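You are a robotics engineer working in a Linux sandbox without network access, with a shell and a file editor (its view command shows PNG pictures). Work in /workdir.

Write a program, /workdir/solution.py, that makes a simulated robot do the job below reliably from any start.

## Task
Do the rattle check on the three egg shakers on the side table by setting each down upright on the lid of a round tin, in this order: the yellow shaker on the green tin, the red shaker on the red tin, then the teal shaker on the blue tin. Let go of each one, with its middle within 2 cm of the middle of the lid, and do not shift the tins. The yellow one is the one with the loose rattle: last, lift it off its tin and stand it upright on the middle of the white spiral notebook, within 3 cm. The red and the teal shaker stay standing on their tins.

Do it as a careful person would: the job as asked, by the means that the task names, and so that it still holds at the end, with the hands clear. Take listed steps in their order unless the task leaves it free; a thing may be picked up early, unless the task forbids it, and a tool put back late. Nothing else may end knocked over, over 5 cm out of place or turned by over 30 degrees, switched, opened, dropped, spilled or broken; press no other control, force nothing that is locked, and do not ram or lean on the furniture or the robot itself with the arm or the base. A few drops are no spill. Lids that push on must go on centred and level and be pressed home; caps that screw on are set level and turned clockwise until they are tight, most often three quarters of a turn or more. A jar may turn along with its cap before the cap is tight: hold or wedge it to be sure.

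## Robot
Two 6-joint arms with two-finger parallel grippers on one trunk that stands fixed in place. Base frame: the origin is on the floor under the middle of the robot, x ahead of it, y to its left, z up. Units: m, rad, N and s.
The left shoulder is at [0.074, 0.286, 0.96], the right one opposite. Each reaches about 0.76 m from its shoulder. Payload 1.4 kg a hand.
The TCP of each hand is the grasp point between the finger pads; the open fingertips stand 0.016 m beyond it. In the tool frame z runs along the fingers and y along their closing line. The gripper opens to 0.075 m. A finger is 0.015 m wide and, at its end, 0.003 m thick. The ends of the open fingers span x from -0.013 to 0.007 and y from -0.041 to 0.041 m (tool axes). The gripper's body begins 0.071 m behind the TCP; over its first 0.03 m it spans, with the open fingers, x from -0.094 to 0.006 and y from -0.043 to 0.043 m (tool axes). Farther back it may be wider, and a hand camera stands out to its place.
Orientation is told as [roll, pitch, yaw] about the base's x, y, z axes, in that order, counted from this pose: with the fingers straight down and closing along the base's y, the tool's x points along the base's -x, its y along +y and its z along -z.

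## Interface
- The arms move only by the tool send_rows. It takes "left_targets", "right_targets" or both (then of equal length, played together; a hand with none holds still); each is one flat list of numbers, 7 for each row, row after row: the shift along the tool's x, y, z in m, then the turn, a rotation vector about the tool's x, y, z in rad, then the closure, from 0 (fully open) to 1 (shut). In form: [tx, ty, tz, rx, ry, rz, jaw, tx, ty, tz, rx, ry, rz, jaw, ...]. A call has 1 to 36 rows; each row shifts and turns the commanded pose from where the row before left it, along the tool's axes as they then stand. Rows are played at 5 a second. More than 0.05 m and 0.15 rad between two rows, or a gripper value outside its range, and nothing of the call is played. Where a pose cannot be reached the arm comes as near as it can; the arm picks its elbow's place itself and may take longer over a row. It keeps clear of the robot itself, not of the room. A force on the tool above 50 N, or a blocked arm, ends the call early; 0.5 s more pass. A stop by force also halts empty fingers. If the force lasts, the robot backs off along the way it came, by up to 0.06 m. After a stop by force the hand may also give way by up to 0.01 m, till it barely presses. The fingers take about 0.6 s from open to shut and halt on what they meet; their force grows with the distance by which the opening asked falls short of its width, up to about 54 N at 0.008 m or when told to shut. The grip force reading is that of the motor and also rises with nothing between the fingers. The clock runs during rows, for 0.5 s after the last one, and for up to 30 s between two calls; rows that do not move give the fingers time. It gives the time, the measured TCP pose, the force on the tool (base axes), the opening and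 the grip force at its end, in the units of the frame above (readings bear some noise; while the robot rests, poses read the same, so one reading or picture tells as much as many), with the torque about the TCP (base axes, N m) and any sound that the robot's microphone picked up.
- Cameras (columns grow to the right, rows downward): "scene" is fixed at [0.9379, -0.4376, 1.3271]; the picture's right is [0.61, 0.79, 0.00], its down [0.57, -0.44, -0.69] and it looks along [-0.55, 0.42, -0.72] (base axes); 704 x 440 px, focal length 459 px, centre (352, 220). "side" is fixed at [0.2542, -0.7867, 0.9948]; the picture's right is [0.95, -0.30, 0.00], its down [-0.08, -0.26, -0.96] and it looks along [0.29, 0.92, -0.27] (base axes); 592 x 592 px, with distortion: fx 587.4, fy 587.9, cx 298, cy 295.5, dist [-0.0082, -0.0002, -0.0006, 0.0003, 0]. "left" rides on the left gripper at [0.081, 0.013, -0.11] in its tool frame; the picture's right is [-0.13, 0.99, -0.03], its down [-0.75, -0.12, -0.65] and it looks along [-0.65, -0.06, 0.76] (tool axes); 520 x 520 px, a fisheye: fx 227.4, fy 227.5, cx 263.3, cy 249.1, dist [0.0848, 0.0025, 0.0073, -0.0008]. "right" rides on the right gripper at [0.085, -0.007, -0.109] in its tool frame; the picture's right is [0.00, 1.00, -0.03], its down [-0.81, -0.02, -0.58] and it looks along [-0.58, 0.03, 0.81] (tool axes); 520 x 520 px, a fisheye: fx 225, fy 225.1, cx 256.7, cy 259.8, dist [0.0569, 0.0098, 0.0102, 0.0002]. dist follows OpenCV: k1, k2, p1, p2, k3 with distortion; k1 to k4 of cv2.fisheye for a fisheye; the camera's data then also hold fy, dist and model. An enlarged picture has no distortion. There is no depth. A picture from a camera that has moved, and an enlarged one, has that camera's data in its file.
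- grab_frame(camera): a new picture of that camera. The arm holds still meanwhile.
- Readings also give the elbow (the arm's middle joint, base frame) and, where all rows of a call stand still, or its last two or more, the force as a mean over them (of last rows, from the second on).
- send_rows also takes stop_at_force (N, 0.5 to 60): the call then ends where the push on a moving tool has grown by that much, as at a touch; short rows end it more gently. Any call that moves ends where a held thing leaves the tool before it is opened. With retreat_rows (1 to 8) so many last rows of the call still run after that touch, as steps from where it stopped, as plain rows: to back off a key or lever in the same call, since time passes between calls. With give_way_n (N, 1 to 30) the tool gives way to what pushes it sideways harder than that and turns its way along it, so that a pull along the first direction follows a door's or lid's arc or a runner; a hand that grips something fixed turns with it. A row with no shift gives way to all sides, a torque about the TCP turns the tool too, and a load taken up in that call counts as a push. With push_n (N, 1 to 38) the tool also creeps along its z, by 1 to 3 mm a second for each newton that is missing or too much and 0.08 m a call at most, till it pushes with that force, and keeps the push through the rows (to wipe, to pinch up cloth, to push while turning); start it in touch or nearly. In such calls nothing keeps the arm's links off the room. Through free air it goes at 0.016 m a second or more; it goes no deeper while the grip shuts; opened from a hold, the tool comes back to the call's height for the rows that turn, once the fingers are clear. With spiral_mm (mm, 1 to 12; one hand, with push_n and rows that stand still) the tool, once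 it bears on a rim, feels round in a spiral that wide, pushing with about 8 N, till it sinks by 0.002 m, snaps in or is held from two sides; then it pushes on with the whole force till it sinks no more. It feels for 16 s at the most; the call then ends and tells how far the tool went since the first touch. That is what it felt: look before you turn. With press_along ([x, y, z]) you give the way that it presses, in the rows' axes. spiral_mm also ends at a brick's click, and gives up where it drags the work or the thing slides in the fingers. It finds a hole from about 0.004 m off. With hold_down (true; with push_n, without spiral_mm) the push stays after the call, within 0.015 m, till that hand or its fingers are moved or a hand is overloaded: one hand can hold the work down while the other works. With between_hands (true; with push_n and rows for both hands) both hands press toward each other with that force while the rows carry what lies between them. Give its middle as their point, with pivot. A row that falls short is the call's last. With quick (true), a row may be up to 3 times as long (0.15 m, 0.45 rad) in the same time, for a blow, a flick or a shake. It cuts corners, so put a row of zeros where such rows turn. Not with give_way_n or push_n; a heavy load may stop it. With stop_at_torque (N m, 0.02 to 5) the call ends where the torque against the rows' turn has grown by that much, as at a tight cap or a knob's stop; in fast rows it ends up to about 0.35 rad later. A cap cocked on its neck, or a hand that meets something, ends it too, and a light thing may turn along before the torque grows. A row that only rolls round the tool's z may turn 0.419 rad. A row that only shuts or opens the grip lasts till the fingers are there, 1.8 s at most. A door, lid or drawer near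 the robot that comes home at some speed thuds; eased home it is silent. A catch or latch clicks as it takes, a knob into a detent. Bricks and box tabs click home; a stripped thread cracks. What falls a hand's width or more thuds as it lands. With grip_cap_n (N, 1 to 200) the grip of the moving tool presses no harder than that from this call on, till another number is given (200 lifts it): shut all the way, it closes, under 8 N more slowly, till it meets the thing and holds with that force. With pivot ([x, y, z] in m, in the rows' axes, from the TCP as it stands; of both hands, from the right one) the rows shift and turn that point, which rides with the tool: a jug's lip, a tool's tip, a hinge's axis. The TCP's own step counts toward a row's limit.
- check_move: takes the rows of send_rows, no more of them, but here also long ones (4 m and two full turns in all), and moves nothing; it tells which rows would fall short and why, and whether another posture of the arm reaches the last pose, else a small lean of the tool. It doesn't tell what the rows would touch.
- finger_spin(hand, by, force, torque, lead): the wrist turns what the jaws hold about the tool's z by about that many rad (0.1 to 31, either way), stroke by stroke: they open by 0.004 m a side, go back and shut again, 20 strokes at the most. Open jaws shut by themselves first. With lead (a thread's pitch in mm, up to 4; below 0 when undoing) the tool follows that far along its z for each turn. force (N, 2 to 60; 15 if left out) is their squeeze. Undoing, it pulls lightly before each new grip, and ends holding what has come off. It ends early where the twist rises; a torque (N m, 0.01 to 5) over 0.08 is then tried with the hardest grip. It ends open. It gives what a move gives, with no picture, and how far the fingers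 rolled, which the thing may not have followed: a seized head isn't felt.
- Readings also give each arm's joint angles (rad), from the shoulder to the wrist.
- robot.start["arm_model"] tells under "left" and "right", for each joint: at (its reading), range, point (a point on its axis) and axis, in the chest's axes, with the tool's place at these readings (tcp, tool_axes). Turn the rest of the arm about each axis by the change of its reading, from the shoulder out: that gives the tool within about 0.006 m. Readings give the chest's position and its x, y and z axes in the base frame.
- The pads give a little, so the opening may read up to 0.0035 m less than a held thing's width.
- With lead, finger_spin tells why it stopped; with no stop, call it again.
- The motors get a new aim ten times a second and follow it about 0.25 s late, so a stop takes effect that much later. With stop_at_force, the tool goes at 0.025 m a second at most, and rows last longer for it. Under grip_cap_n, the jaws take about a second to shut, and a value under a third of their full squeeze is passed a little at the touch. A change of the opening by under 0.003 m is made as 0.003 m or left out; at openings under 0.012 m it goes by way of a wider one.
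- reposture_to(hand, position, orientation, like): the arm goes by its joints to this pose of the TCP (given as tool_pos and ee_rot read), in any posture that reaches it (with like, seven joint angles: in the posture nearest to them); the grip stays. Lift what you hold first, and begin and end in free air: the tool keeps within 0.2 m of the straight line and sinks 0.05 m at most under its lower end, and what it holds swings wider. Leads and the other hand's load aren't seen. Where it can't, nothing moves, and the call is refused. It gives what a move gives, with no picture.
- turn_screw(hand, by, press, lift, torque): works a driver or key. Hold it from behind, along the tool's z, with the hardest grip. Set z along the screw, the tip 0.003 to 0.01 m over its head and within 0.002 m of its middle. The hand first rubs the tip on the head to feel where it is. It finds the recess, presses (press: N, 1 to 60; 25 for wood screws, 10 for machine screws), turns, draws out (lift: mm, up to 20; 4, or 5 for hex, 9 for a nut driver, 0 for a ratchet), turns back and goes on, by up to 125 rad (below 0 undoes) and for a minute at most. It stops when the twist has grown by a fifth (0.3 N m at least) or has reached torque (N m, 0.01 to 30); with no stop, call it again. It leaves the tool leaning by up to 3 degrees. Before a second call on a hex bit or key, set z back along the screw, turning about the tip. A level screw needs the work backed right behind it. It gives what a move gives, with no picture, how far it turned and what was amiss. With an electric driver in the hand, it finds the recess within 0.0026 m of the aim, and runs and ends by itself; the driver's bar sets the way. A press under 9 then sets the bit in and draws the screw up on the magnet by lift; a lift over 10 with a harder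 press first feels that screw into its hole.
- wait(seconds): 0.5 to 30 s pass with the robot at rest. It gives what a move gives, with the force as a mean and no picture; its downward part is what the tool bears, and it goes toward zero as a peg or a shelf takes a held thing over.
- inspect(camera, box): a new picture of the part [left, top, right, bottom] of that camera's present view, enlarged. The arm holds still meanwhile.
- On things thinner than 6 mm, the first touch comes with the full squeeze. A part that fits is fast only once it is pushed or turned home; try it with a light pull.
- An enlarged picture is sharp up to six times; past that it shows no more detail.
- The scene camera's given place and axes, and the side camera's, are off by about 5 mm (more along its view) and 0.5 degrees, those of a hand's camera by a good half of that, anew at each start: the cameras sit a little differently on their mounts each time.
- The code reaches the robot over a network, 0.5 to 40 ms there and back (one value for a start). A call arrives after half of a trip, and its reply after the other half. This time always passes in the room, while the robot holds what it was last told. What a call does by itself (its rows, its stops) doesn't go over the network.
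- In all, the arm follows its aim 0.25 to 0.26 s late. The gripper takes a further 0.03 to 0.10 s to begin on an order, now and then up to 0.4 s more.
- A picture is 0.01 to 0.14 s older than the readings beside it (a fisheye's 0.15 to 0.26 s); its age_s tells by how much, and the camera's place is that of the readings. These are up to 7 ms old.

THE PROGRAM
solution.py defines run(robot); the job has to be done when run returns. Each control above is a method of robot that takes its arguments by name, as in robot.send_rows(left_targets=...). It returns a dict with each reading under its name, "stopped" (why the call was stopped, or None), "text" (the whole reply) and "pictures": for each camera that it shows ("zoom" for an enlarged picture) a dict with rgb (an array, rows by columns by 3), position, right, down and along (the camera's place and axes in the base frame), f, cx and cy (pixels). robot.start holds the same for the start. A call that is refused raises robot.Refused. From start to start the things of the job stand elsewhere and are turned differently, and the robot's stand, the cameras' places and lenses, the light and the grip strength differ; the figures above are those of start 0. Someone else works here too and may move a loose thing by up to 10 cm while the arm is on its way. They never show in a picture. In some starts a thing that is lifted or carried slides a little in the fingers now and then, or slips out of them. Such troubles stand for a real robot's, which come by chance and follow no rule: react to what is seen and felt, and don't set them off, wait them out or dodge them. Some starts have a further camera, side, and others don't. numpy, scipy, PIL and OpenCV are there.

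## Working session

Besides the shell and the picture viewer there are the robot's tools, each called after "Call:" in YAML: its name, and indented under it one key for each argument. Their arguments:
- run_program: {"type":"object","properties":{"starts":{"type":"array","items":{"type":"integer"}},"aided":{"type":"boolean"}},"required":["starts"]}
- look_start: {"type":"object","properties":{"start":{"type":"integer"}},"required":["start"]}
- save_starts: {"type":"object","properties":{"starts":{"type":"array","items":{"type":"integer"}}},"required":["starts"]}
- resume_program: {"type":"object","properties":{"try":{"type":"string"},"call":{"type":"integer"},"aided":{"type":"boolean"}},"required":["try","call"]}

Start 0 reads:
time: 0.0
left_tool_pos: [0.2704, 0.0416, 0.9464]
left_ee_rot: [0.002, -0.007, -0.004]
left_wrist_force: [-0.7, 0.4, -0.3]
left_ft_torque: [0.01, -0.02, -0.03]
left_gripper_width: 0.075
left_gripper_force: 0.1
left_joint angles: [0.796, 0.349, 0.0, 1.545, 1.244, 1.578, 0.792]
left_elbow: [0.137, 0.2207, 1.2081]
right_tool_pos: [0.3505, -0.2454, 0.935]
right_ee_rot: [0.005, 0.007, 0.0]
right_wrist_force: [0.7, -0.3, -0.1]
right_ft_torque: [0.02, 0.01, 0.0]
right_gripper_width: 0.075
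right_gripper_force: 0.0
right_joint angles: [0.159, 0.274, 0.0, 1.695, 1.18, 1.564, 0.159]
right_elbow: [0.1499, -0.286, 1.214]
chest position: [0.0, -0.0001, 0.9599]
chest axes: [[1.0, -0.0004, 0.0], [0.0004, 1.0, 0.0], [0.0, 0.0, 1.0]]
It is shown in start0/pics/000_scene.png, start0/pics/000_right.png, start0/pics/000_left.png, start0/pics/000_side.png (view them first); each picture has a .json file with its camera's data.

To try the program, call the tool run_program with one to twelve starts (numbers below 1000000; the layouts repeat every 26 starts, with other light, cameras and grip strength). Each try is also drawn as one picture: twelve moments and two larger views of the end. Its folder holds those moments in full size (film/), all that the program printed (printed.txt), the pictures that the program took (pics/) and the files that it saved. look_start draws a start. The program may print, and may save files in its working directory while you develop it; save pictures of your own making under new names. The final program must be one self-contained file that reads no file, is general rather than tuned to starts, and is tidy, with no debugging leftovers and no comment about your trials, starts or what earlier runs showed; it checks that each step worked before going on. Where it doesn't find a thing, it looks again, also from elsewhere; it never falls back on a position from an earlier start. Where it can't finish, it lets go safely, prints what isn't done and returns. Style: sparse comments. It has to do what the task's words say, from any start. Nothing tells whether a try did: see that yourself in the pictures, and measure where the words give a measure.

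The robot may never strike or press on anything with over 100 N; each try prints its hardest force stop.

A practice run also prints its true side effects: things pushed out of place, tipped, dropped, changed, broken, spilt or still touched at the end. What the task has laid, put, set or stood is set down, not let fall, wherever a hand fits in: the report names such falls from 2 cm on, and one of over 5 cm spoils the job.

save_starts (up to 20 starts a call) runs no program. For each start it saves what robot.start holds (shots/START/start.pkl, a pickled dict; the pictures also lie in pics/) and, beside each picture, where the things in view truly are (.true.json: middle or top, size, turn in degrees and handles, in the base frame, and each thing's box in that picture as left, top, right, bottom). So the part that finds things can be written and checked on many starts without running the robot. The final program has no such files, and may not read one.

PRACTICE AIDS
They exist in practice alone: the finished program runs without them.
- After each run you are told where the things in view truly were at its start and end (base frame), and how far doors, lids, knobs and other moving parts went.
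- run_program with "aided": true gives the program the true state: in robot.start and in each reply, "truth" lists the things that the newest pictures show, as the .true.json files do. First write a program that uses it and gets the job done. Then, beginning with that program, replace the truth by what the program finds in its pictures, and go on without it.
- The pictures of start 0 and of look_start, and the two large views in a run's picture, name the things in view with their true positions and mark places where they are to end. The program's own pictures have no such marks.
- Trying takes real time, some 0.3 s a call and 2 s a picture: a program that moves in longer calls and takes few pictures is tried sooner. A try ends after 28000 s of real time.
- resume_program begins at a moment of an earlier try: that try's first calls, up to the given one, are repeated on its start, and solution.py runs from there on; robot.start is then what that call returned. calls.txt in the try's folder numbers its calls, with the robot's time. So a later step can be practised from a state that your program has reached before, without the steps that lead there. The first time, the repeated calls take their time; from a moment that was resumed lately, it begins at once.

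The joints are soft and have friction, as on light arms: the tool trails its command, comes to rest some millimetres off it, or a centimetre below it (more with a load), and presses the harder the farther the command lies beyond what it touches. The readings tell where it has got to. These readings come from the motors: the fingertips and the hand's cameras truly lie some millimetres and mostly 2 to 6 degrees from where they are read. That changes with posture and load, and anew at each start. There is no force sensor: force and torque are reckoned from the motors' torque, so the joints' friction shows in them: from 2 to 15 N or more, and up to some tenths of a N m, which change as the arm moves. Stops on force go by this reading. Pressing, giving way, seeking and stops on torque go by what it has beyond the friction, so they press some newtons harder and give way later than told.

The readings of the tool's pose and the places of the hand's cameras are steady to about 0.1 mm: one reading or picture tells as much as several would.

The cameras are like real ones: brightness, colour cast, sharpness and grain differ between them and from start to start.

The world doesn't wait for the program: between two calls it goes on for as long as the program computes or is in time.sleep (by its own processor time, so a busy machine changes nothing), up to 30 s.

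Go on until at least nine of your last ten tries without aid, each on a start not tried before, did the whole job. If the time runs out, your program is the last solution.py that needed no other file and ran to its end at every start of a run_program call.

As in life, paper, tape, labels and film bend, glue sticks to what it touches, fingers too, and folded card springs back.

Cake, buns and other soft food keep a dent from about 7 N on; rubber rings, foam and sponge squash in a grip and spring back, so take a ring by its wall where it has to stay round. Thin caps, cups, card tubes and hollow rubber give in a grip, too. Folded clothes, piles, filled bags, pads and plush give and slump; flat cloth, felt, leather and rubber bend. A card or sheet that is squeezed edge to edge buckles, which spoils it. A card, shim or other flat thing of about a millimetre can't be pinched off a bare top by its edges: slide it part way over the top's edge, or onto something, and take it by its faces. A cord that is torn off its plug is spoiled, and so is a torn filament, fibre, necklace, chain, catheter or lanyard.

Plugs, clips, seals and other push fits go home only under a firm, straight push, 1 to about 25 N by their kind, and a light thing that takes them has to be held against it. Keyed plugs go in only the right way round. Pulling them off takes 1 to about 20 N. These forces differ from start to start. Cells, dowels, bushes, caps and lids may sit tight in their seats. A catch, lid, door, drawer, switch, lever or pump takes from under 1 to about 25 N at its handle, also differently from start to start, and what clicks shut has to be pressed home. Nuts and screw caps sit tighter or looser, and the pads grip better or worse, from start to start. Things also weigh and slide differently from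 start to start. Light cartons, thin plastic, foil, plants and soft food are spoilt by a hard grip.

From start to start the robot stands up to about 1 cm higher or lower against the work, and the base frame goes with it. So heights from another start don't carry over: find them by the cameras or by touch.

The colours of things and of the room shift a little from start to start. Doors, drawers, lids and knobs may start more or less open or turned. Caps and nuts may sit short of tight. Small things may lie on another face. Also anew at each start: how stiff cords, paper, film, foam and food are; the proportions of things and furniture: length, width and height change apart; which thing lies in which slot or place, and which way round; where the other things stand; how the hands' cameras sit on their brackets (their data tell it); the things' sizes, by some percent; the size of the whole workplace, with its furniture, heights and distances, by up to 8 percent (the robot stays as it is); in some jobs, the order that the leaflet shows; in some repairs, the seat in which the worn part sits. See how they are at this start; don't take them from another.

```bash
cd /workdir; ls -laR . | head -50; cat start0/pics/*.json; nproc; python3 -c "import cv2,scipy,numpy;print(cv2.__version__,scipy.__version__,numpy.__version__)"
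```

```text
.:
total 16
drwxr-xr-x  4 agent agent 4096 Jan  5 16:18 .
drwxr-xr-x 22 root  root  4096 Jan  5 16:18 ..
drwxr-xr-x  2 agent agent 4096 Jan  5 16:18 pics
drwxr-xr-x  3 agent agent 4096 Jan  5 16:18 start0

./pics:
total 8
drwxr-xr-x 2 agent agent 4096 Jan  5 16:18 .
drwxr-xr-x 4 agent agent 4096 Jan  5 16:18 ..

./start0:
total 12
drwxr-xr-x 3 agent agent 4096 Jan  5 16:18 .
drwxr-xr-x 4 agent agent 4096 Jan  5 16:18 ..
drwxr-xr-x 2 agent agent 4096 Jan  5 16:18 pics

./start0/pics:
total 1516
drwxr-xr-x 2 agent agent   4096 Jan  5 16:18 .
drwxr-xr-x 3 agent agent   4096 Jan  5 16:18 ..
-rw-r--r-- 1 agent agent    274 Jan  1  1970 000_left.json
-rw-r--r-- 1 agent agent 324862 Jan  1  1970 000_left.png
-rw-r--r-- 1 agent agent    274 Jan  1  1970 000_right.json
-rw-r--r-- 1 agent agent 314197 Jan  1  1970 000_right.png
-rw-r--r-- 1 agent agent    197 Jan  1  1970 000_scene.json
-rw-r--r-- 1 agent agent 353805 Jan  1  1970 000_scene.png
-rw-r--r-- 1 agent agent    279 Jan  1  1970 000_side.json
-rw-r--r-- 1 agent agent 528336 Jan  1  1970 000_side.png
{"position": [0.1888, 0.0561, 1.0552], "right": [0.1303, 0.9909, 0.0347], "down": [0.7448, -0.121, 0.6562], "along": [0.6544, -0.0597, -0.7537], "f": 227.4, "cx": 263.3, "cy": 249.1, "fy": 227.5, "dist": [0.0848, 0.0025, 0.0073, -0.0008], "model": "fisheye", "age_s": 0.202}{"position": [0.2664, -0.2527, 1.0437], "right": [-0.0006, 0.9994, 0.0357], "down": [0.817, -0.0201, 0.5764], "along": [0.5767, 0.0295, -0.8164], "f": 225.0, "cx": 256.7, "cy": 259.8, "fy": 225.1, "dist": [0.0569, 0.0098, 0.0102, 0.0002], "model": "fisheye", "age_s": 0.203}{"position": [0.9379, -0.4376, 1.3271], "right": [0.6089, 0.7932, 0.0], "down": [0.571, -0.4383, -0.6942], "along": [-0.5507, 0.4227, -0.7198], "f": 459.0, "cx": 352.0, "cy":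 220.0, "age_s": 0.041}{"position": [0.2542, -0.7867, 0.9948], "right": [0.9544, -0.2986, 0.0], "down": [-0.0816, -0.2608, -0.9619], "along": [0.2872, 0.9181, -0.2733], "f": 587.4, "cx": 298.0, "cy": 295.5, "fy": 587.9, "dist": [-0.0082, -0.0002, -0.0006, 0.0003, 0], "model": "radial", "age_s": 0.048}2
4.12.0 1.16.1 2.3.5
```

View /workdir/start0/pics/000_scene.png

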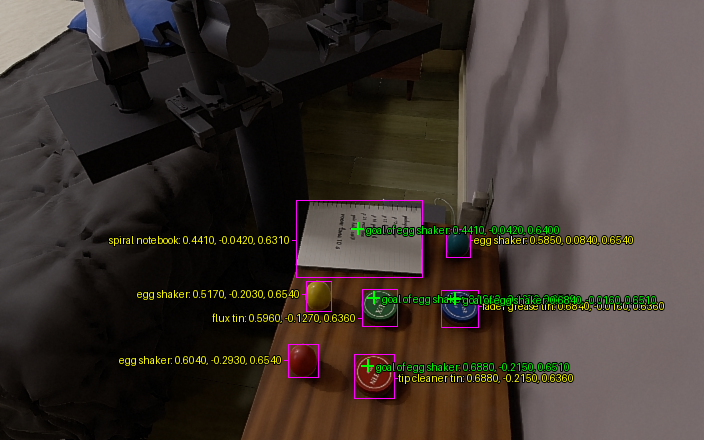

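View /workdir/start0/pics/000_right.png

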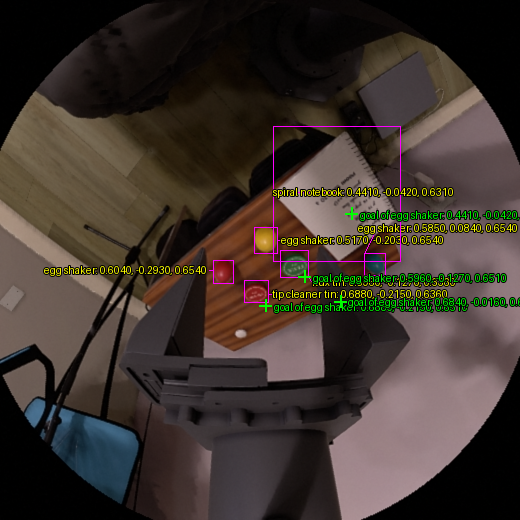

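View /workdir/start0/pics/000_left.png

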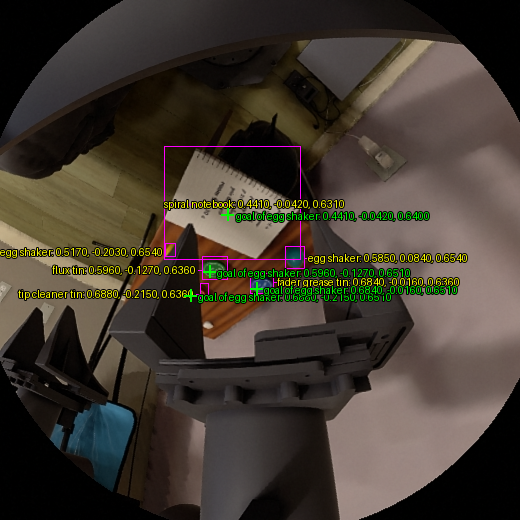

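View /workdir/start0/pics/000_side.png

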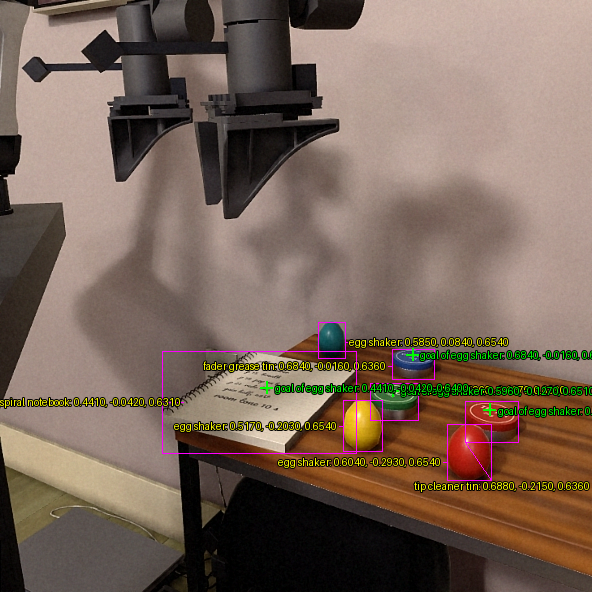

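Call:
save_starts:
  starts: [0,1,2,3,4,5,6,7,8,9,10,11,12,13,14,15]

```text
shots/0: start.pkl, pics/000_scene.true.json, pics/000_right.true.json, pics/000_left.true.json, pics/000_side.true.json
shots/1: start.pkl, pics/000_scene.true.json, pics/000_right.true.json, pics/000_left.true.json, pics/000_side.true.json
shots/2: start.pkl, pics/000_scene.true.json, pics/000_right.true.json, pics/000_left.true.json, pics/000_side.true.json
shots/3: start.pkl, pics/000_scene.true.json, pics/000_right.true.json, pics/000_left.true.json, pics/000_side.true.json
shots/4: start.pkl, pics/000_scene.true.json, pics/000_right.true.json, pics/000_left.true.json, pics/000_side.true.json
shots/5: start.pkl, pics/000_scene.true.json, pics/000_right.true.json, pics/000_left.true.json, pics/000_side.true.json
shots/6: start.pkl, pics/000_scene.true.json, pics/000_right.true.json, pics/000_left.true.json, pics/000_side.true.json
shots/7: start.pkl, pics/000_scene.true.json, pics/000_right.true.json, pics/000_left.true.json, pics/000_side.true.json
shots/8: start.pkl, pics/000_scene.true.json, pics/000_right.true.json, pics/000_left.true.json, pics/000_side.true.json
start 9: the simulator could not run this start; take another
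shots/10: start.pkl, pics/000_scene.true.json, pics/000_right.true.json, pics/000_left.true.json, pics/000_side.true.json
shots/11: start.pkl, pics/000_scene.true.json, pics/000_right.true.json, pics/000_left.true.json, pics/000_side.true.json
shots/12: start.pkl, pics/000_scene.true.json, pics/000_right.true.json, pics/000_left.true.json, pics/000_side.true.json
shots/13: start.pkl, pics/000_scene.true.json, pics/000_right.true.json, pics/000_left.true.json, pics/000_side.true.json
shots/14: start.pkl, pics/000_scene.true.json, pics/000_right.true.json, pics/000_left.true.json, pics/000_side.true.json
shots/15: start.pkl, pics/000_scene.true.json, pics/000_right.true.json, pics/000_left.true.json, pics/000_side.true.json
```

```bash
cd /workdir; ls shots/0 shots/0/pics; cat shots/0/pics/000_scene.true.json; echo; python3 -c "
import pickle,numpy as np
d=pickle.load(open('shots/0/start.pkl','rb'))
for k,v in d.items():
    if k=='pictures':
        for c,p in v.items(): print(c,{a:(b if a!='rgb' else b.shape) for a,b in p.items()})
    else: print(k,repr(v))
"
```

```text
shots/0:
pics
start.pkl

shots/0/pics:
000_left.json
000_left.png
000_left.true.json
000_right.json
000_right.png
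000_right.true.json
000_scene.json
000_scene.png
000_scene.true.json
000_side.json
000_side.png
000_side.true.json
{"time_s": 0.0, "things": [{"name": "egg shaker", "centre": [0.517, -0.203, 0.654], "size": [0.047, 0.047, 0.059], "yaw": -44.0, "tilt": 0, "foot_top_z": [0.624, 0.684], "box": [306, 281, 331, 311]}, {"name": "flux tin", "centre": [0.596, -0.127, 0.636], "size": [0.064, 0.064, 0.023], "yaw": -66.0, "tilt": 0, "foot_top_z": [0.624, 0.648], "box": [362, 289, 397, 326]}, {"name": "egg shaker", "centre": [0.604, -0.293, 0.654], "size": [0.047, 0.047, 0.059], "yaw": -35.0, "tilt": 0, "foot_top_z": [0.624, 0.684], "box": [288, 344, 318, 377]}, {"name": "tip cleaner tin", "centre": [0.688, -0.215, 0.636], "size": [0.064, 0.064, 0.023], "yaw": -67.0, "tilt": 0, "foot_top_z": [0.624, 0.648], "box": [354, 354, 394, 398]}, {"name": "egg shaker", "centre": [0.585, 0.084, 0.654], "size": [0.047, 0.047, 0.059], "yaw": -47.0, "tilt": 0, "foot_top_z": [0.624, 0.684], "box": [446, 229, 470, 257]}, {"name": "fader grease tin", "centre": [0.684, -0.016, 0.636], "size": [0.064, 0.064, 0.023], "yaw": -35.0, "tilt": 0, "foot_top_z": [0.624, 0.648], "box": [441, 290, 478, 327]}, {"name": "spiral notebook", "centre": [0.441, -0.042, 0.631], "size": [0.178, 0.242, 0.013], "yaw": -43.0, "tilt": 0, "foot_top_z": [0.624, 0.637], "box": [296, 200, 422, 277]}]}
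stopped None
text 'time: 0.0\nleft_tool_pos: [0.2704, 0.0416, 0.9464]\nleft_ee_rot: [0.002, -0.007, -0.004]\nleft_wrist_force: [-0.7, 0.4, -0.3]\nleft_ft_torque: [0.01, -0.02, -0.03]\nleft_gripper_width: 0.075\nleft_gripper_force: 0.1\nleft_joint angles: [0.796, 0.349, 0.0, 1.545, 1.244, 1.578, 0.792]\nleft_elbow: [0.137, 0.2207, 1.2081]\nright_tool_pos: [0.3505, -0.2454, 0.935]\nright_ee_rot: [0.005, 0.007, 0.0]\nright_wrist_force: [0.7, -0.3, -0.1]\nright_ft_torque: [0.02, 0.01, 0.0]\nright_gripper_width: 0.075\nright_gripper_force: 0.0\nright_joint angles: [0.159, 0.274, 0.0, 1.695, 1.18, 1.564, 0.159]\nright_elbow: [0.1499, -0.286, 1.214]\nchest position: [0.0, -0.0001, 0.9599]\nchest axes: [[1.0, -0.0004, 0.0], [0.0004, 1.0, 0.0], [0.0, 0.0, 1.0]]'
time 0.0
left_tool_pos [0.2704, 0.0416, 0.9464]
left_ee_rot [0.002, -0.007, -0.004]
left_wrist_force [-0.7, 0.4, -0.3]
left_ft_torque [0.01, -0.02, -0.03]
left_gripper_width 0.075
left_gripper_force 0.1
left_joint angles [0.796, 0.349, 0.0, 1.545, 1.244, 1.578, 0.792]
left_elbow [0.137, 0.2207, 1.2081]
right_tool_pos [0.3505, -0.2454, 0.935]
right_ee_rot [0.005, 0.007, 0.0]
right_wrist_force [0.7, -0.3, -0.1]
right_ft_torque [0.02, 0.01, 0.0]
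right_gripper_width 0.075
right_gripper_force 0.0
right_joint angles [0.159, 0.274, 0.0, 1.695, 1.18, 1.564, 0.159]
right_elbow [0.1499, -0.286, 1.214]
chest position [0.0, -0.0001, 0.9599]
chest axes [[1.0, -0.0004, 0.0], [0.0004, 1.0, 0.0], [0.0, 0.0, 1.0]]
scene {'position': array([ 0.9379, -0.4376,  1.3271]), 'right': array([0.6089, 0.7932, 0.    ]), 'down': array([ 0.571 , -0.4383, -0.6942]), 'along': array([-0.5507,  0.4227, -0.7198]), 'f': 459.0, 'cx': 352.0, 'cy': 220.0, 'age_s': 0.041, 'rgb': (440, 704, 3)}
right {'position': array([ 0.2664, -0.2527,  1.0437]), 'right': array([-6.000e-04,  9.994e-01,  3.570e-02]), 'down': array([ 0.817 , -0.0201,  0.5764]), 'along': array([ 0.5767,  0.0295, -0.8164]), 'f': 225.0, 'cx': 256.7, 'cy': 259.8, 'fy': 225.1, 'dist': array([0.0569, 0.0098, 0.0102, 0.0002]), 'model': 'fisheye', 'age_s': 0.203, 'rgb': (520, 520, 3)}
left {'position': array([0.1888, 0.0561, 1.0552]), 'right': array([0.1303, 0.9909, 0.0347]), 'down': array([ 0.7448, -0.121 ,  0.6562]), 'along': array([ 0.6544, -0.0597, -0.7537]), 'f': 227.4, 'cx': 263.3, 'cy': 249.1, 'fy': 227.5, 'dist': array([ 0.0848,  0.0025,  0.0073, -0.0008]), 'model': 'fisheye', 'age_s': 0.202, 'rgb': (520, 520, 3)}
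side {'position': array([ 0.2542, -0.7867,  0.9948]), 'right': array([ 0.9544, -0.2986,  0.    ]), 'down': array([-0.0816, -0.2608, -0.9619]), 'along': array([ 0.2872,  0.9181, -0.2733]), 'f': 587.4, 'cx': 298.0, 'cy': 295.5, 'fy': 587.9, 'dist': array([-0.0082, -0.0002, -0.0006,  0.0003,  0.    ]), 'model': 'radial', 'age_s': 0.048, 'rgb': (592, 592, 3)}
arm_model {'left': {'at': [0.79587, 0.34994, 0.0, 1.54444, 1.2439, 1.57743, 0.7929], 'range': [[-2.58309, 3.01942], [-1.53589, 2.05949], [0.0, 0.0], [0.03491, 3.05433], [-1.53589, 1.53589], [0.03491, 3.10669], [-2.05949, 2.05949]], 'point': [[0.06, 0.3, -0.0409], [0.074, 0.2857, 0.0], [0.074, 0.2857, 0.0], [0.1373, 0.221, 0.248], [0.3131, 0.0414, 0.227], [0.341, 0.013, 0.1531], [0.3136, 0.0413, 0.1177]], 'axis': [[0.0, 0.0, -1.0], [0.7145, 0.6996, 0.0], [0.0, 0.0, 0.0], [0.7145, 0.6996, 0.0], [0.7145, 0.6996, 0.0], [0.6996, -0.7145, 0.0034], [-0.007, -0.0022, 1.0]], 'slides': [False, False, False, False, False, False, False], 'tcp': [0.2705, 0.0418, -0.0136], 'tool_axes': [[-1.0, 0.0031, -0.007], [0.0031, 1.0, 0.0022], [0.007, 0.0022, -1.0]]}, 'right': {'at': [0.159, 0.27332, 0.0, 1.69402, 1.18002, 1.56382, 0.159], 'range': [[-2.58309, 3.01942], [-1.53589, 2.05949], [0.0, 0.0], [0.03491, 3.05433], [-1.53589, 1.53589], [0.03491, 3.10669], [-2.05949, 2.05949]], 'point': [[0.06, -0.3, -0.0409], [0.0797, -0.2968, 0.0], [0.0797, -0.2968, 0.0], [0.1501, -0.2855, 0.2542], [0.3961, -0.2461, 0.2149], [0.4347, -0.2399, 0.1407], [0.3955, -0.246, 0.1056]], 'axis': [[0.0, 0.0, 1.0], [-0.1583, 0.9874, 0.0], [0.0, 0.0, 0.0], [-0.1583, 0.9874, 0.0], [-0.1583, 0.9874, 0.0], [-0.9874, -0.1583, 0.0058], [-0.0068, 0.006, -1.0]], 'slides': [False, False, False, False, False, False, False], 'tcp': [0.3506, -0.2452, -0.0251], 'tool_axes': [[-1.0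, 0.0001, 0.0068], [0.0001, 1.0, 0.0059], [-0.0068, 0.006, -1.0]]}}
```

```bash
cd /workdir; mkdir -p tmp; cat > tmp/mont.py <<'E'
import pickle,numpy as np,cv2,sys,glob,json
def mont(ims,n):
    h=max(i.shape[0] for i in ims);w=max(i.shape[1] for i in ims)
    r=(len(ims)+n-1)//n
    M=np.zeros((r*h,n*w,3),np.uint8)
    for k,i in enumerate(ims): M[k//n*h:k//n*h+i.shape[0],k%n*w:k%n*w+i.shape[1]]=i
    return M
if __name__=='__main__':
    cam=sys.argv[1]; ims=[]
    for s in sys.argv[3:]:
        d=pickle.load(open(f'shots/{s}/start.pkl','rb'))
        if cam not in d['pictures']: continue
        im=d['pictures'][cam]['rgb'][...,::-1].copy()
        cv2.putText(im,s,(10,30),0,1,(255,255,255),2); ims.append(im)
    cv2.imwrite(sys.argv[2],mont(ims,3))
E
python3 tmp/mont.py scene tmp/a.png 0 1 2 3 4 5 6 7 8; python3 tmp/mont.py scene tmp/b.png 10 11 12 13 14 15
python3 -c "
import json,pickle,glob
for s in [0,1,2,3,4,5,6,7,8,10,11,12,13,14,15]:
    d=pickle.load(open(f'shots/{s}/start.pkl','rb'))
    print(s,d['left_tool_pos'],d['right_tool_pos'],d['chest position'],d['pictures']['scene']['position'],d['pictures']['scene']['f'])
    T={}
    for f in glob.glob(f'shots/{s}/pics/*.true.json'):
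        for t in json.load(open(f))['things']: T[(t['name'],tuple(t['centre']))]=t
    for t in sorted(T.values(),key=lambda t:t['name']): print('   ',t['name'],t['centre'],t['size'],t['yaw'],t['tilt'],t['foot_top_z'])
"
```

```text
0 [0.2704, 0.0416, 0.9464] [0.3505, -0.2454, 0.935] [0.0, -0.0001, 0.9599] [ 0.9379 -0.4376  1.3271] 459.0
    egg shaker [0.517, -0.203, 0.654] [0.047, 0.047, 0.059] -44.0 0 [0.624, 0.684]
    egg shaker [0.604, -0.293, 0.654] [0.047, 0.047, 0.059] -35.0 0 [0.624, 0.684]
    egg shaker [0.585, 0.084, 0.654] [0.047, 0.047, 0.059] -47.0 0 [0.624, 0.684]
    fader grease tin [0.684, -0.016, 0.636] [0.064, 0.064, 0.023] -35.0 0 [0.624, 0.648]
    flux tin [0.596, -0.127, 0.636] [0.064, 0.064, 0.023] -66.0 0 [0.624, 0.648]
    spiral notebook [0.441, -0.042, 0.631] [0.178, 0.242, 0.013] -43.0 0 [0.624, 0.637]
    tip cleaner tin [0.688, -0.215, 0.636] [0.064, 0.064, 0.023] -67.0 0 [0.624, 0.648]
1 [0.4261, 0.2145, 0.8452] [0.3582, -0.1669, 0.8727] [0.0, 0.0, 0.9602] [ 0.8287 -0.2788  1.2851] 494.8
    booth microphone plug [0.67, -0.227, 0.592] [0.018, 0.018, 0.051] -54.0 0 [0.567, 0.617]
    egg shaker [0.44, -0.065, 0.594] [0.043, 0.043, 0.055] -48.0 0 [0.567, 0.621]
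    egg shaker [0.514, -0.132, 0.594] [0.043, 0.043, 0.055] -64.0 0 [0.567, 0.621]
    egg shaker [0.5, 0.206, 0.594] [0.043, 0.043, 0.055] -46.0 0 [0.567, 0.621]
    fader grease tin [0.598, 0.117, 0.577] [0.058, 0.058, 0.021] -32.0 0 [0.567, 0.588]
    flux tin [0.509, 0.004, 0.577] [0.058, 0.058, 0.021] -58.0 0 [0.567, 0.588]
    spiral notebook [0.37, 0.089, 0.572] [0.164, 0.222, 0.012] -44.0 0 [0.567, 0.578]
    tip cleaner tin [0.603, -0.065, 0.577] [0.058, 0.058, 0.021] -38.0 0 [0.567, 0.588]
2 [0.394, 0.1675, 0.9234] [0.3854, -0.0907, 0.8732] [-0.0001, 0.0001, 0.9599] [ 0.4692 -0.5858  1.217 ] 604.4
    booth microphone plug [0.716, -0.186, 0.629] [0.02, 0.02, 0.053] -46.0 10 [0.6, 0.657]
    egg shaker [0.451, -0.043, 0.63] [0.045, 0.045, 0.058] -38.0 0 [0.601, 0.658]
    egg shaker [0.56, -0.129, 0.63] [0.045, 0.045, 0.058] -50.0 0 [0.601, 0.658]
    egg shaker [0.512, 0.244, 0.63] [0.045, 0.045, 0.058] -42.0 0 [0.601, 0.658]
    fader grease tin [0.614, 0.143, 0.612] [0.062, 0.062, 0.023] -46.0 0 [0.601, 0.623]
    flux tin [0.531, 0.037, 0.612] [0.062, 0.062, 0.023] -51.0 0 [0.601, 0.623]
    spiral notebook [0.388, 0.109, 0.607] [0.173, 0.234, 0.012] -39.0 0 [0.601, 0.613]
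    tip cleaner tin [0.649, -0.04, 0.612] [0.062, 0.062, 0.023] -46.0 0 [0.601, 0.623]
3 [0.3834, 0.2123, 0.9342] [0.2799, -0.4371, 0.9561] [-0.0, -0.0001, 0.9599] [ 0.3995 -0.6274  1.4662] 604.4
    egg shaker [0.446, -0.037, 0.657] [0.047, 0.047, 0.06] -64.0 0 [0.627, 0.687]
    egg shaker [0.529, -0.113, 0.657] [0.047, 0.047, 0.06] -62.0 0 [0.627, 0.687]
    egg shaker [0.526, 0.266, 0.657] [0.047, 0.047, 0.06] -47.0 0 [0.627, 0.687]
    fader grease tin [0.625, 0.162, 0.639] [0.064, 0.064, 0.023] -53.0 0 [0.627, 0.65]
    flux tin [0.543, 0.066, 0.639] [0.064, 0.064, 0.023] -54.0 0 [0.627, 0.65]
    spiral notebook [0.371, 0.133, 0.633] [0.179, 0.243, 0.013] -46.0 0 [0.627, 0.64]
    tip cleaner tin [0.646, -0.035, 0.639] [0.064, 0.064, 0.023] -46.0 0 [0.627, 0.65]
4 [0.3276, 0.219, 0.9701] [0.3277, -0.0564, 0.9296] [0.0002, 0.0, 0.9599] [ 0.3051 -0.5187  1.278 ] 604.4
    egg shaker [0.438, 0.053, 0.655] [0.046, 0.046, 0.059] 127.0 0 [0.626, 0.685]
    egg shaker [0.554, -0.12, 0.655] [0.046, 0.046, 0.059] 155.0 0 [0.626, 0.685]
    egg shaker [0.497, 0.297, 0.655] [0.046, 0.046, 0.059] 87.0 0 [0.626, 0.685]
    fader grease tin [0.638, 0.206, 0.637] [0.063, 0.063, 0.023] 143.0 0 [0.626, 0.649]
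    flux tin [0.498, 0.131, 0.637] [0.063, 0.063, 0.023] 67.0 0 [0.626, 0.649]
    spiral notebook [0.34, 0.181, 0.632] [0.177, 0.241, 0.013] -36.0 0 [0.626, 0.638]
    tip cleaner tin [0.584, 0.016, 0.637] [0.063, 0.063, 0.023] 120.0 0 [0.626, 0.649]
5 [0.4107, 0.1816, 0.8473] [0.4023, -0.1524, 0.8801] [0.0001, -0.0001, 0.96] [ 0.9222 -0.2067  1.2805] 482.7
    egg shaker [0.478, -0.082, 0.588] [0.042, 0.042, 0.054] -46.0 0 [0.561, 0.615]
    egg shaker [0.574, -0.16, 0.588] [0.042, 0.042, 0.054] -28.0 0 [0.561, 0.615]
    egg shaker [0.523, 0.176, 0.588] [0.042, 0.042, 0.054] -40.0 0 [0.561, 0.615]
    fader grease tin [0.626, 0.086, 0.572] [0.057, 0.057, 0.021] -55.0 0 [0.561, 0.582]
    flux tin [0.561, -0.023, 0.572] [0.057, 0.057, 0.021] -53.0 0 [0.561, 0.582]
    spiral notebook [0.408, 0.047, 0.567] [0.161, 0.218, 0.011] -40.0 0 [0.561, 0.573]
    tip cleaner tin [0.649, -0.073, 0.572] [0.057, 0.057, 0.021] -53.0 0 [0.561, 0.582]
6 [0.3315, 0.0285, 0.858] [0.4325, -0.3147, 0.8846] [0.0, 0.0001, 0.9598] [0.4004 0.1953 2.288 ] 604.4Traceback (most recent call last):
  File "<string>", line 9, in <module>
    for t in sorted(T.values(),key=lambda t:t['name']): print('   ',t['name'],t['centre'],t['size'],t['yaw'],t['tilt'],t['foot_top_z'])
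                                                                                          ~^^^^^^^^
KeyError: 'size'
```

View /workdir/tmp/a.png

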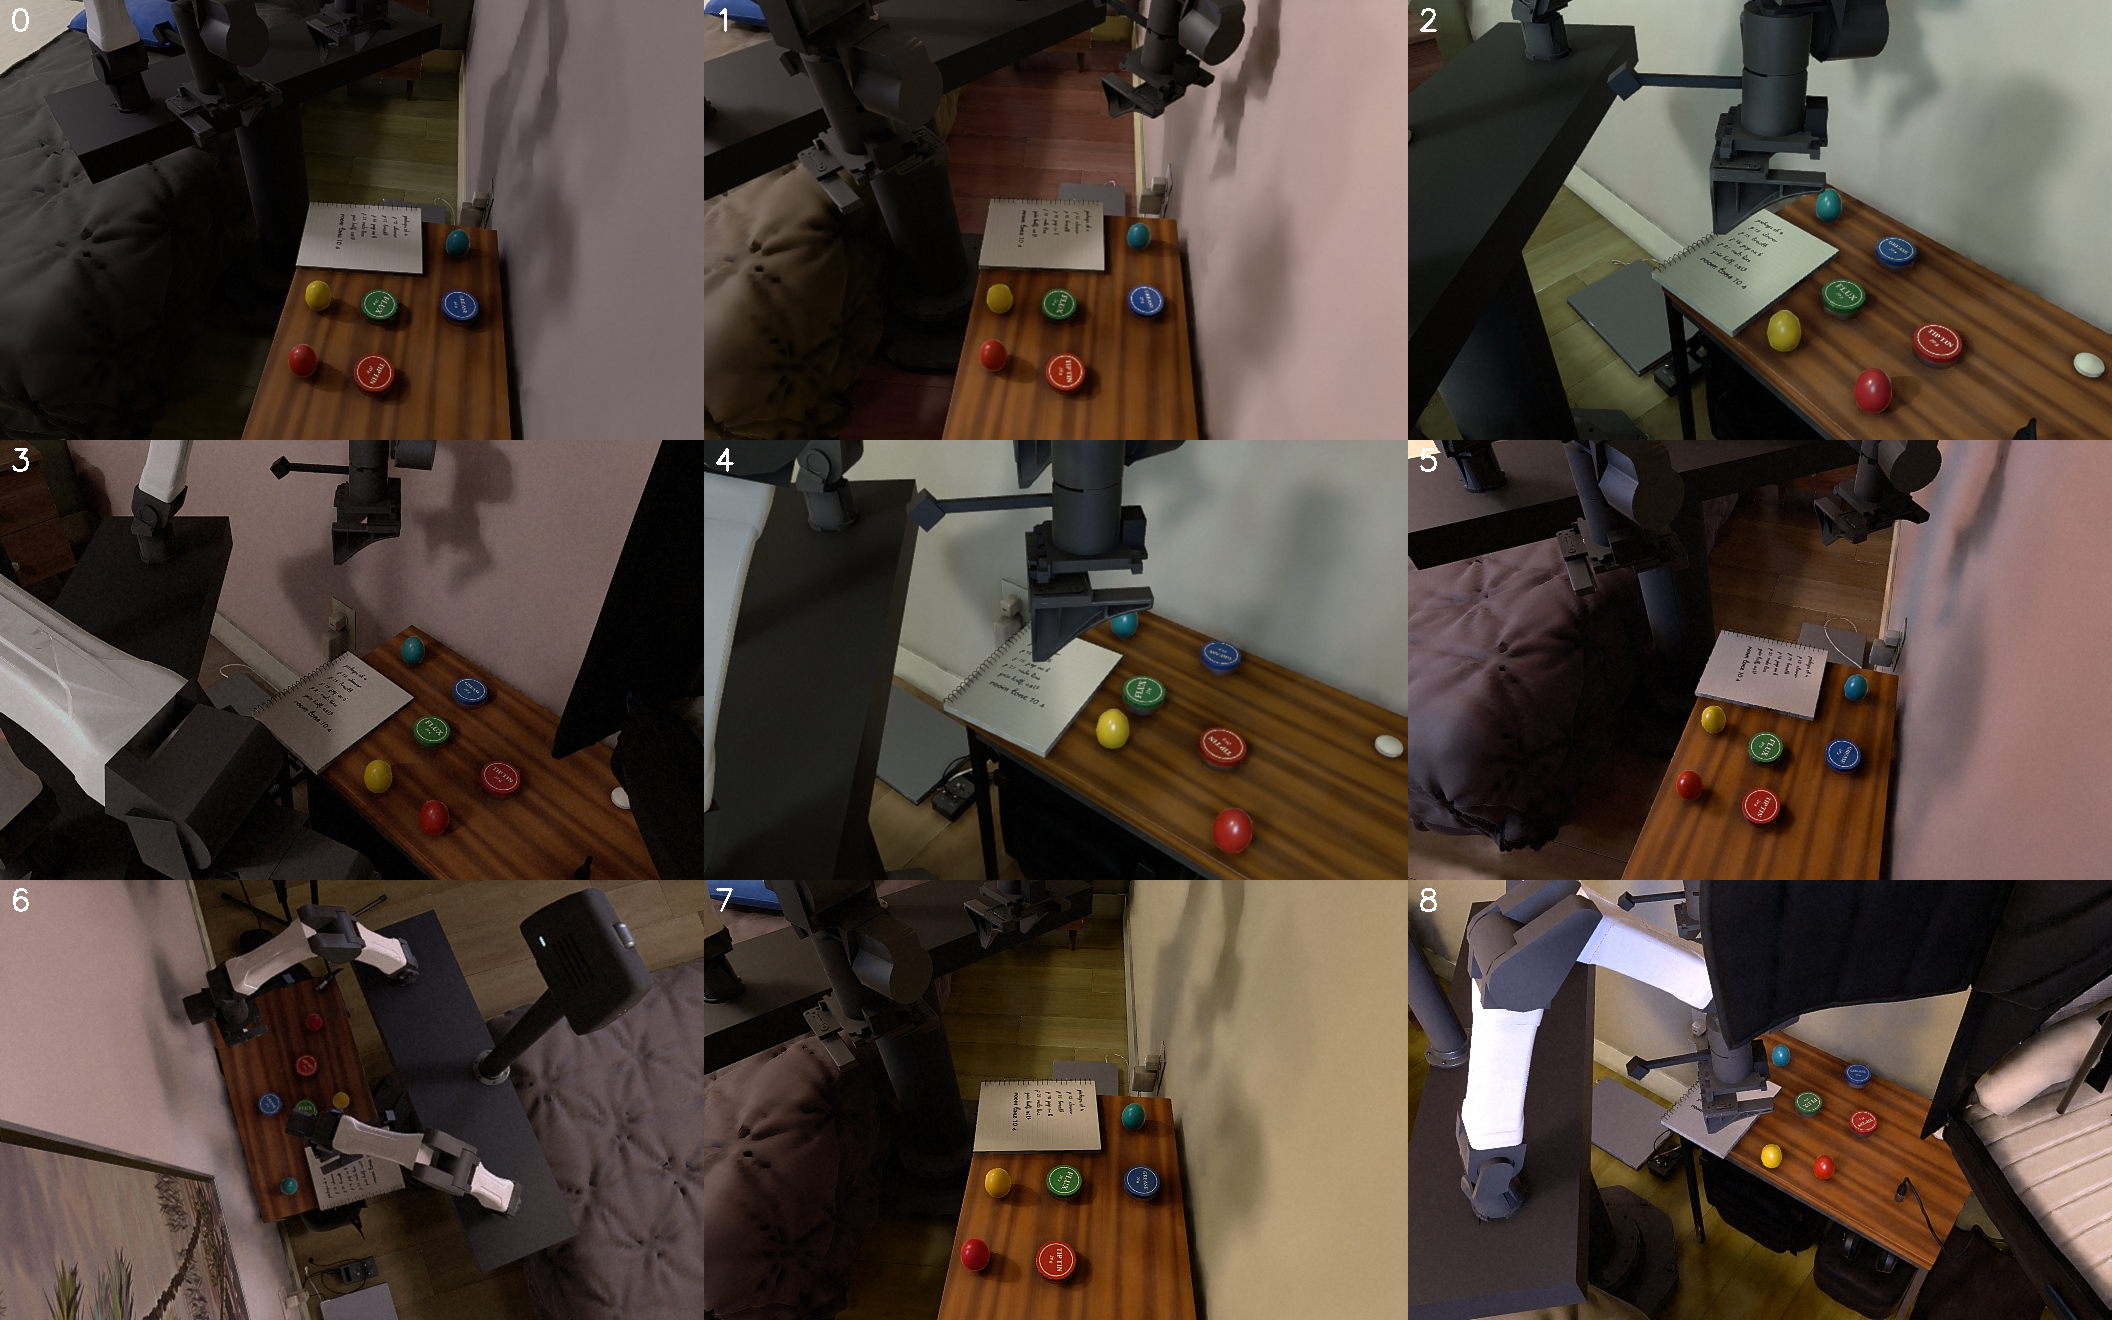

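View /workdir/tmp/b.png

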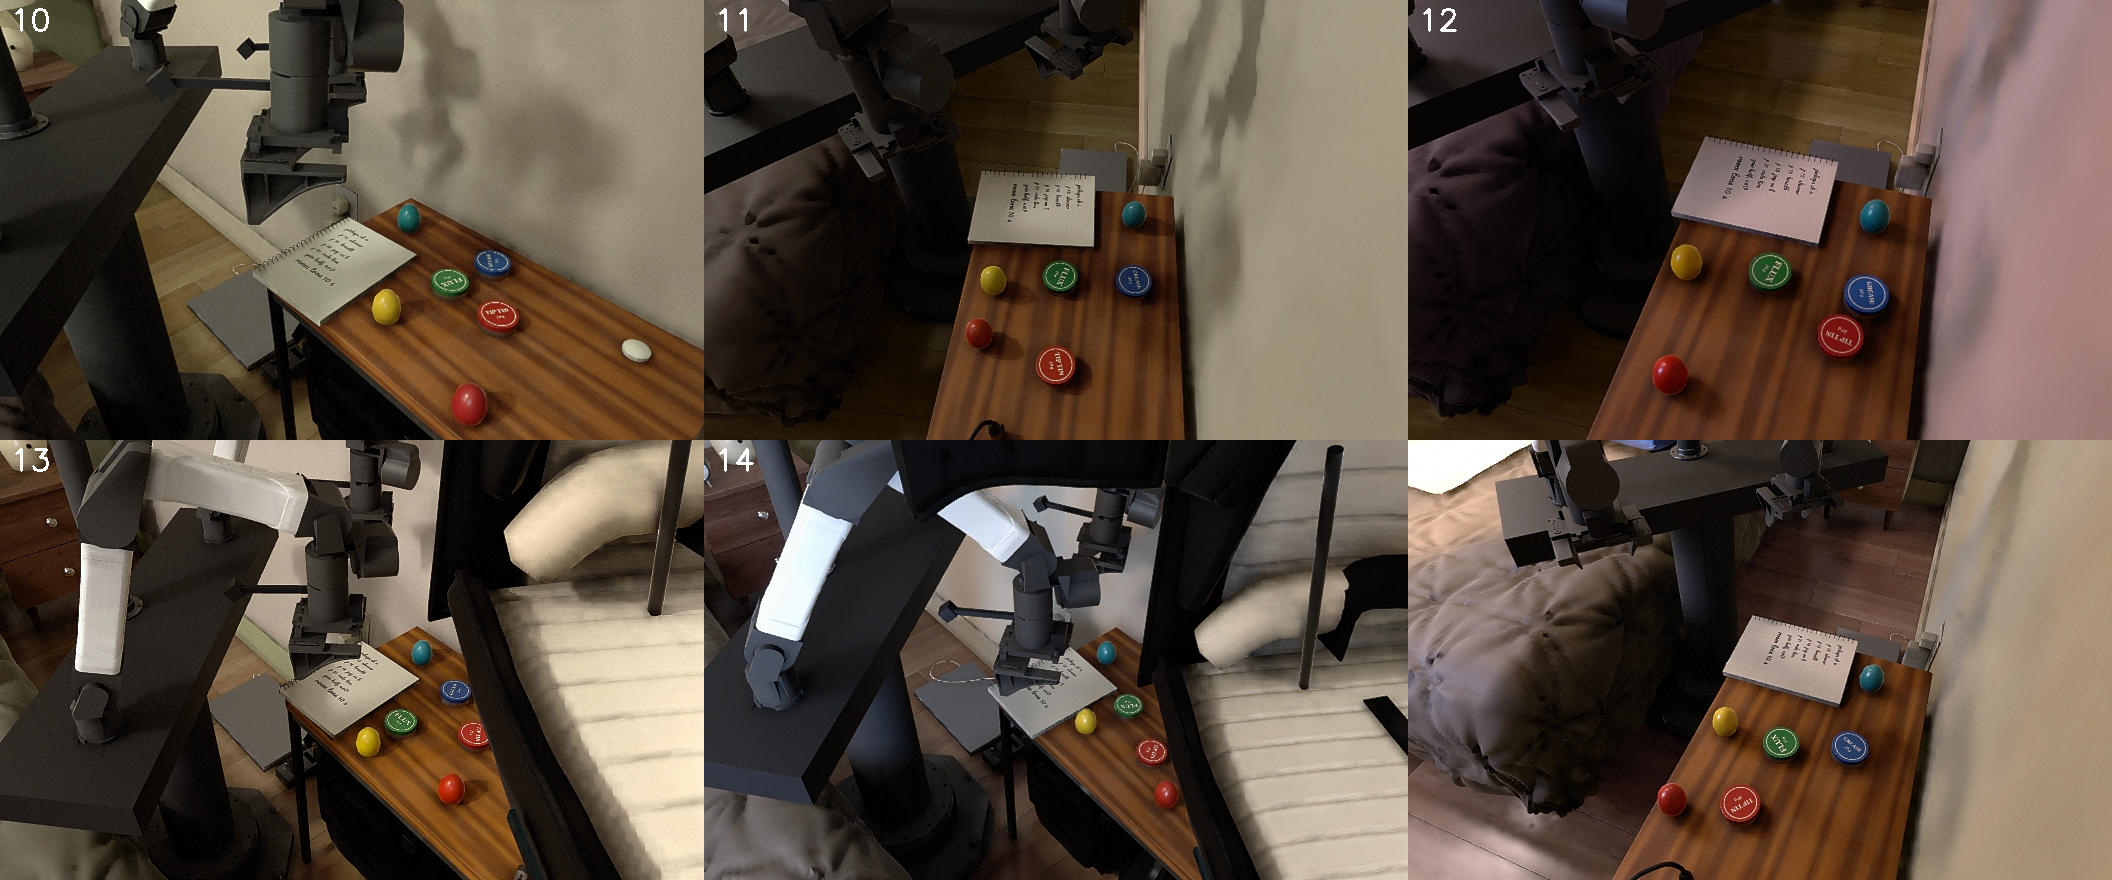

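Call:
save_starts:
  starts: [16,17,18,19,20,21,22,23,24,25,26,27,28,29,30,31,32,33,34,35]

```text
shots/16: start.pkl, pics/000_scene.true.json, pics/000_right.true.json, pics/000_left.true.json, pics/000_side.true.json
shots/17: start.pkl, pics/000_scene.true.json, pics/000_right.true.json, pics/000_left.true.json, pics/000_side.true.json
shots/18: start.pkl, pics/000_scene.true.json, pics/000_right.true.json, pics/000_left.true.json, pics/000_side.true.json
shots/19: start.pkl, pics/000_scene.true.json, pics/000_right.true.json, pics/000_left.true.json, pics/000_side.true.json
shots/20: start.pkl, pics/000_scene.true.json, pics/000_right.true.json, pics/000_left.true.json, pics/000_side.true.json
shots/21: start.pkl, pics/000_scene.true.json, pics/000_right.true.json, pics/000_left.true.json, pics/000_side.true.json
shots/22: start.pkl, pics/000_scene.true.json, pics/000_right.true.json, pics/000_left.true.json, pics/000_side.true.json
shots/23: start.pkl, pics/000_scene.true.json, pics/000_right.true.json, pics/000_left.true.json, pics/000_side.true.json
shots/24: start.pkl, pics/000_scene.true.json, pics/000_right.true.json, pics/000_left.true.json, pics/000_side.true.json
shots/25: start.pkl, pics/000_scene.true.json, pics/000_right.true.json, pics/000_left.true.json, pics/000_side.true.json
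shots/26: start.pkl, pics/000_scene.true.json, pics/000_right.true.json, pics/000_left.true.json, pics/000_side.true.json
shots/27: start.pkl, pics/000_scene.true.json, pics/000_right.true.json, pics/000_left.true.json, pics/000_side.true.json
shots/28: start.pkl, pics/000_scene.true.json, pics/000_right.true.json, pics/000_left.true.json, pics/000_side.true.json
shots/29: start.pkl, pics/000_scene.true.json, pics/000_right.true.json, pics/000_left.true.json, pics/000_side.true.json
shots/30: start.pkl, pics/000_scene.true.json, pics/000_right.true.json, pics/000_left.true.json, pics/000_side.true.json
shots/31: start.pkl, pics/000_scene.true.json, pics/000_right.true.json, pics/000_left.true.json, pics/000_side.true.json
shots/32: start.pkl, pics/000_scene.true.json, pics/000_right.true.json, pics/000_left.true.json, pics/000_side.true.json
shots/33: start.pkl, pics/000_scene.true.json, pics/000_right.true.json, pics/000_left.true.json, pics/000_side.true.json
shots/34: start.pkl, pics/000_scene.true.json, pics/000_right.true.json, pics/000_left.true.json, pics/000_side.true.json
start 35: the simulator could not run this start; take another
```

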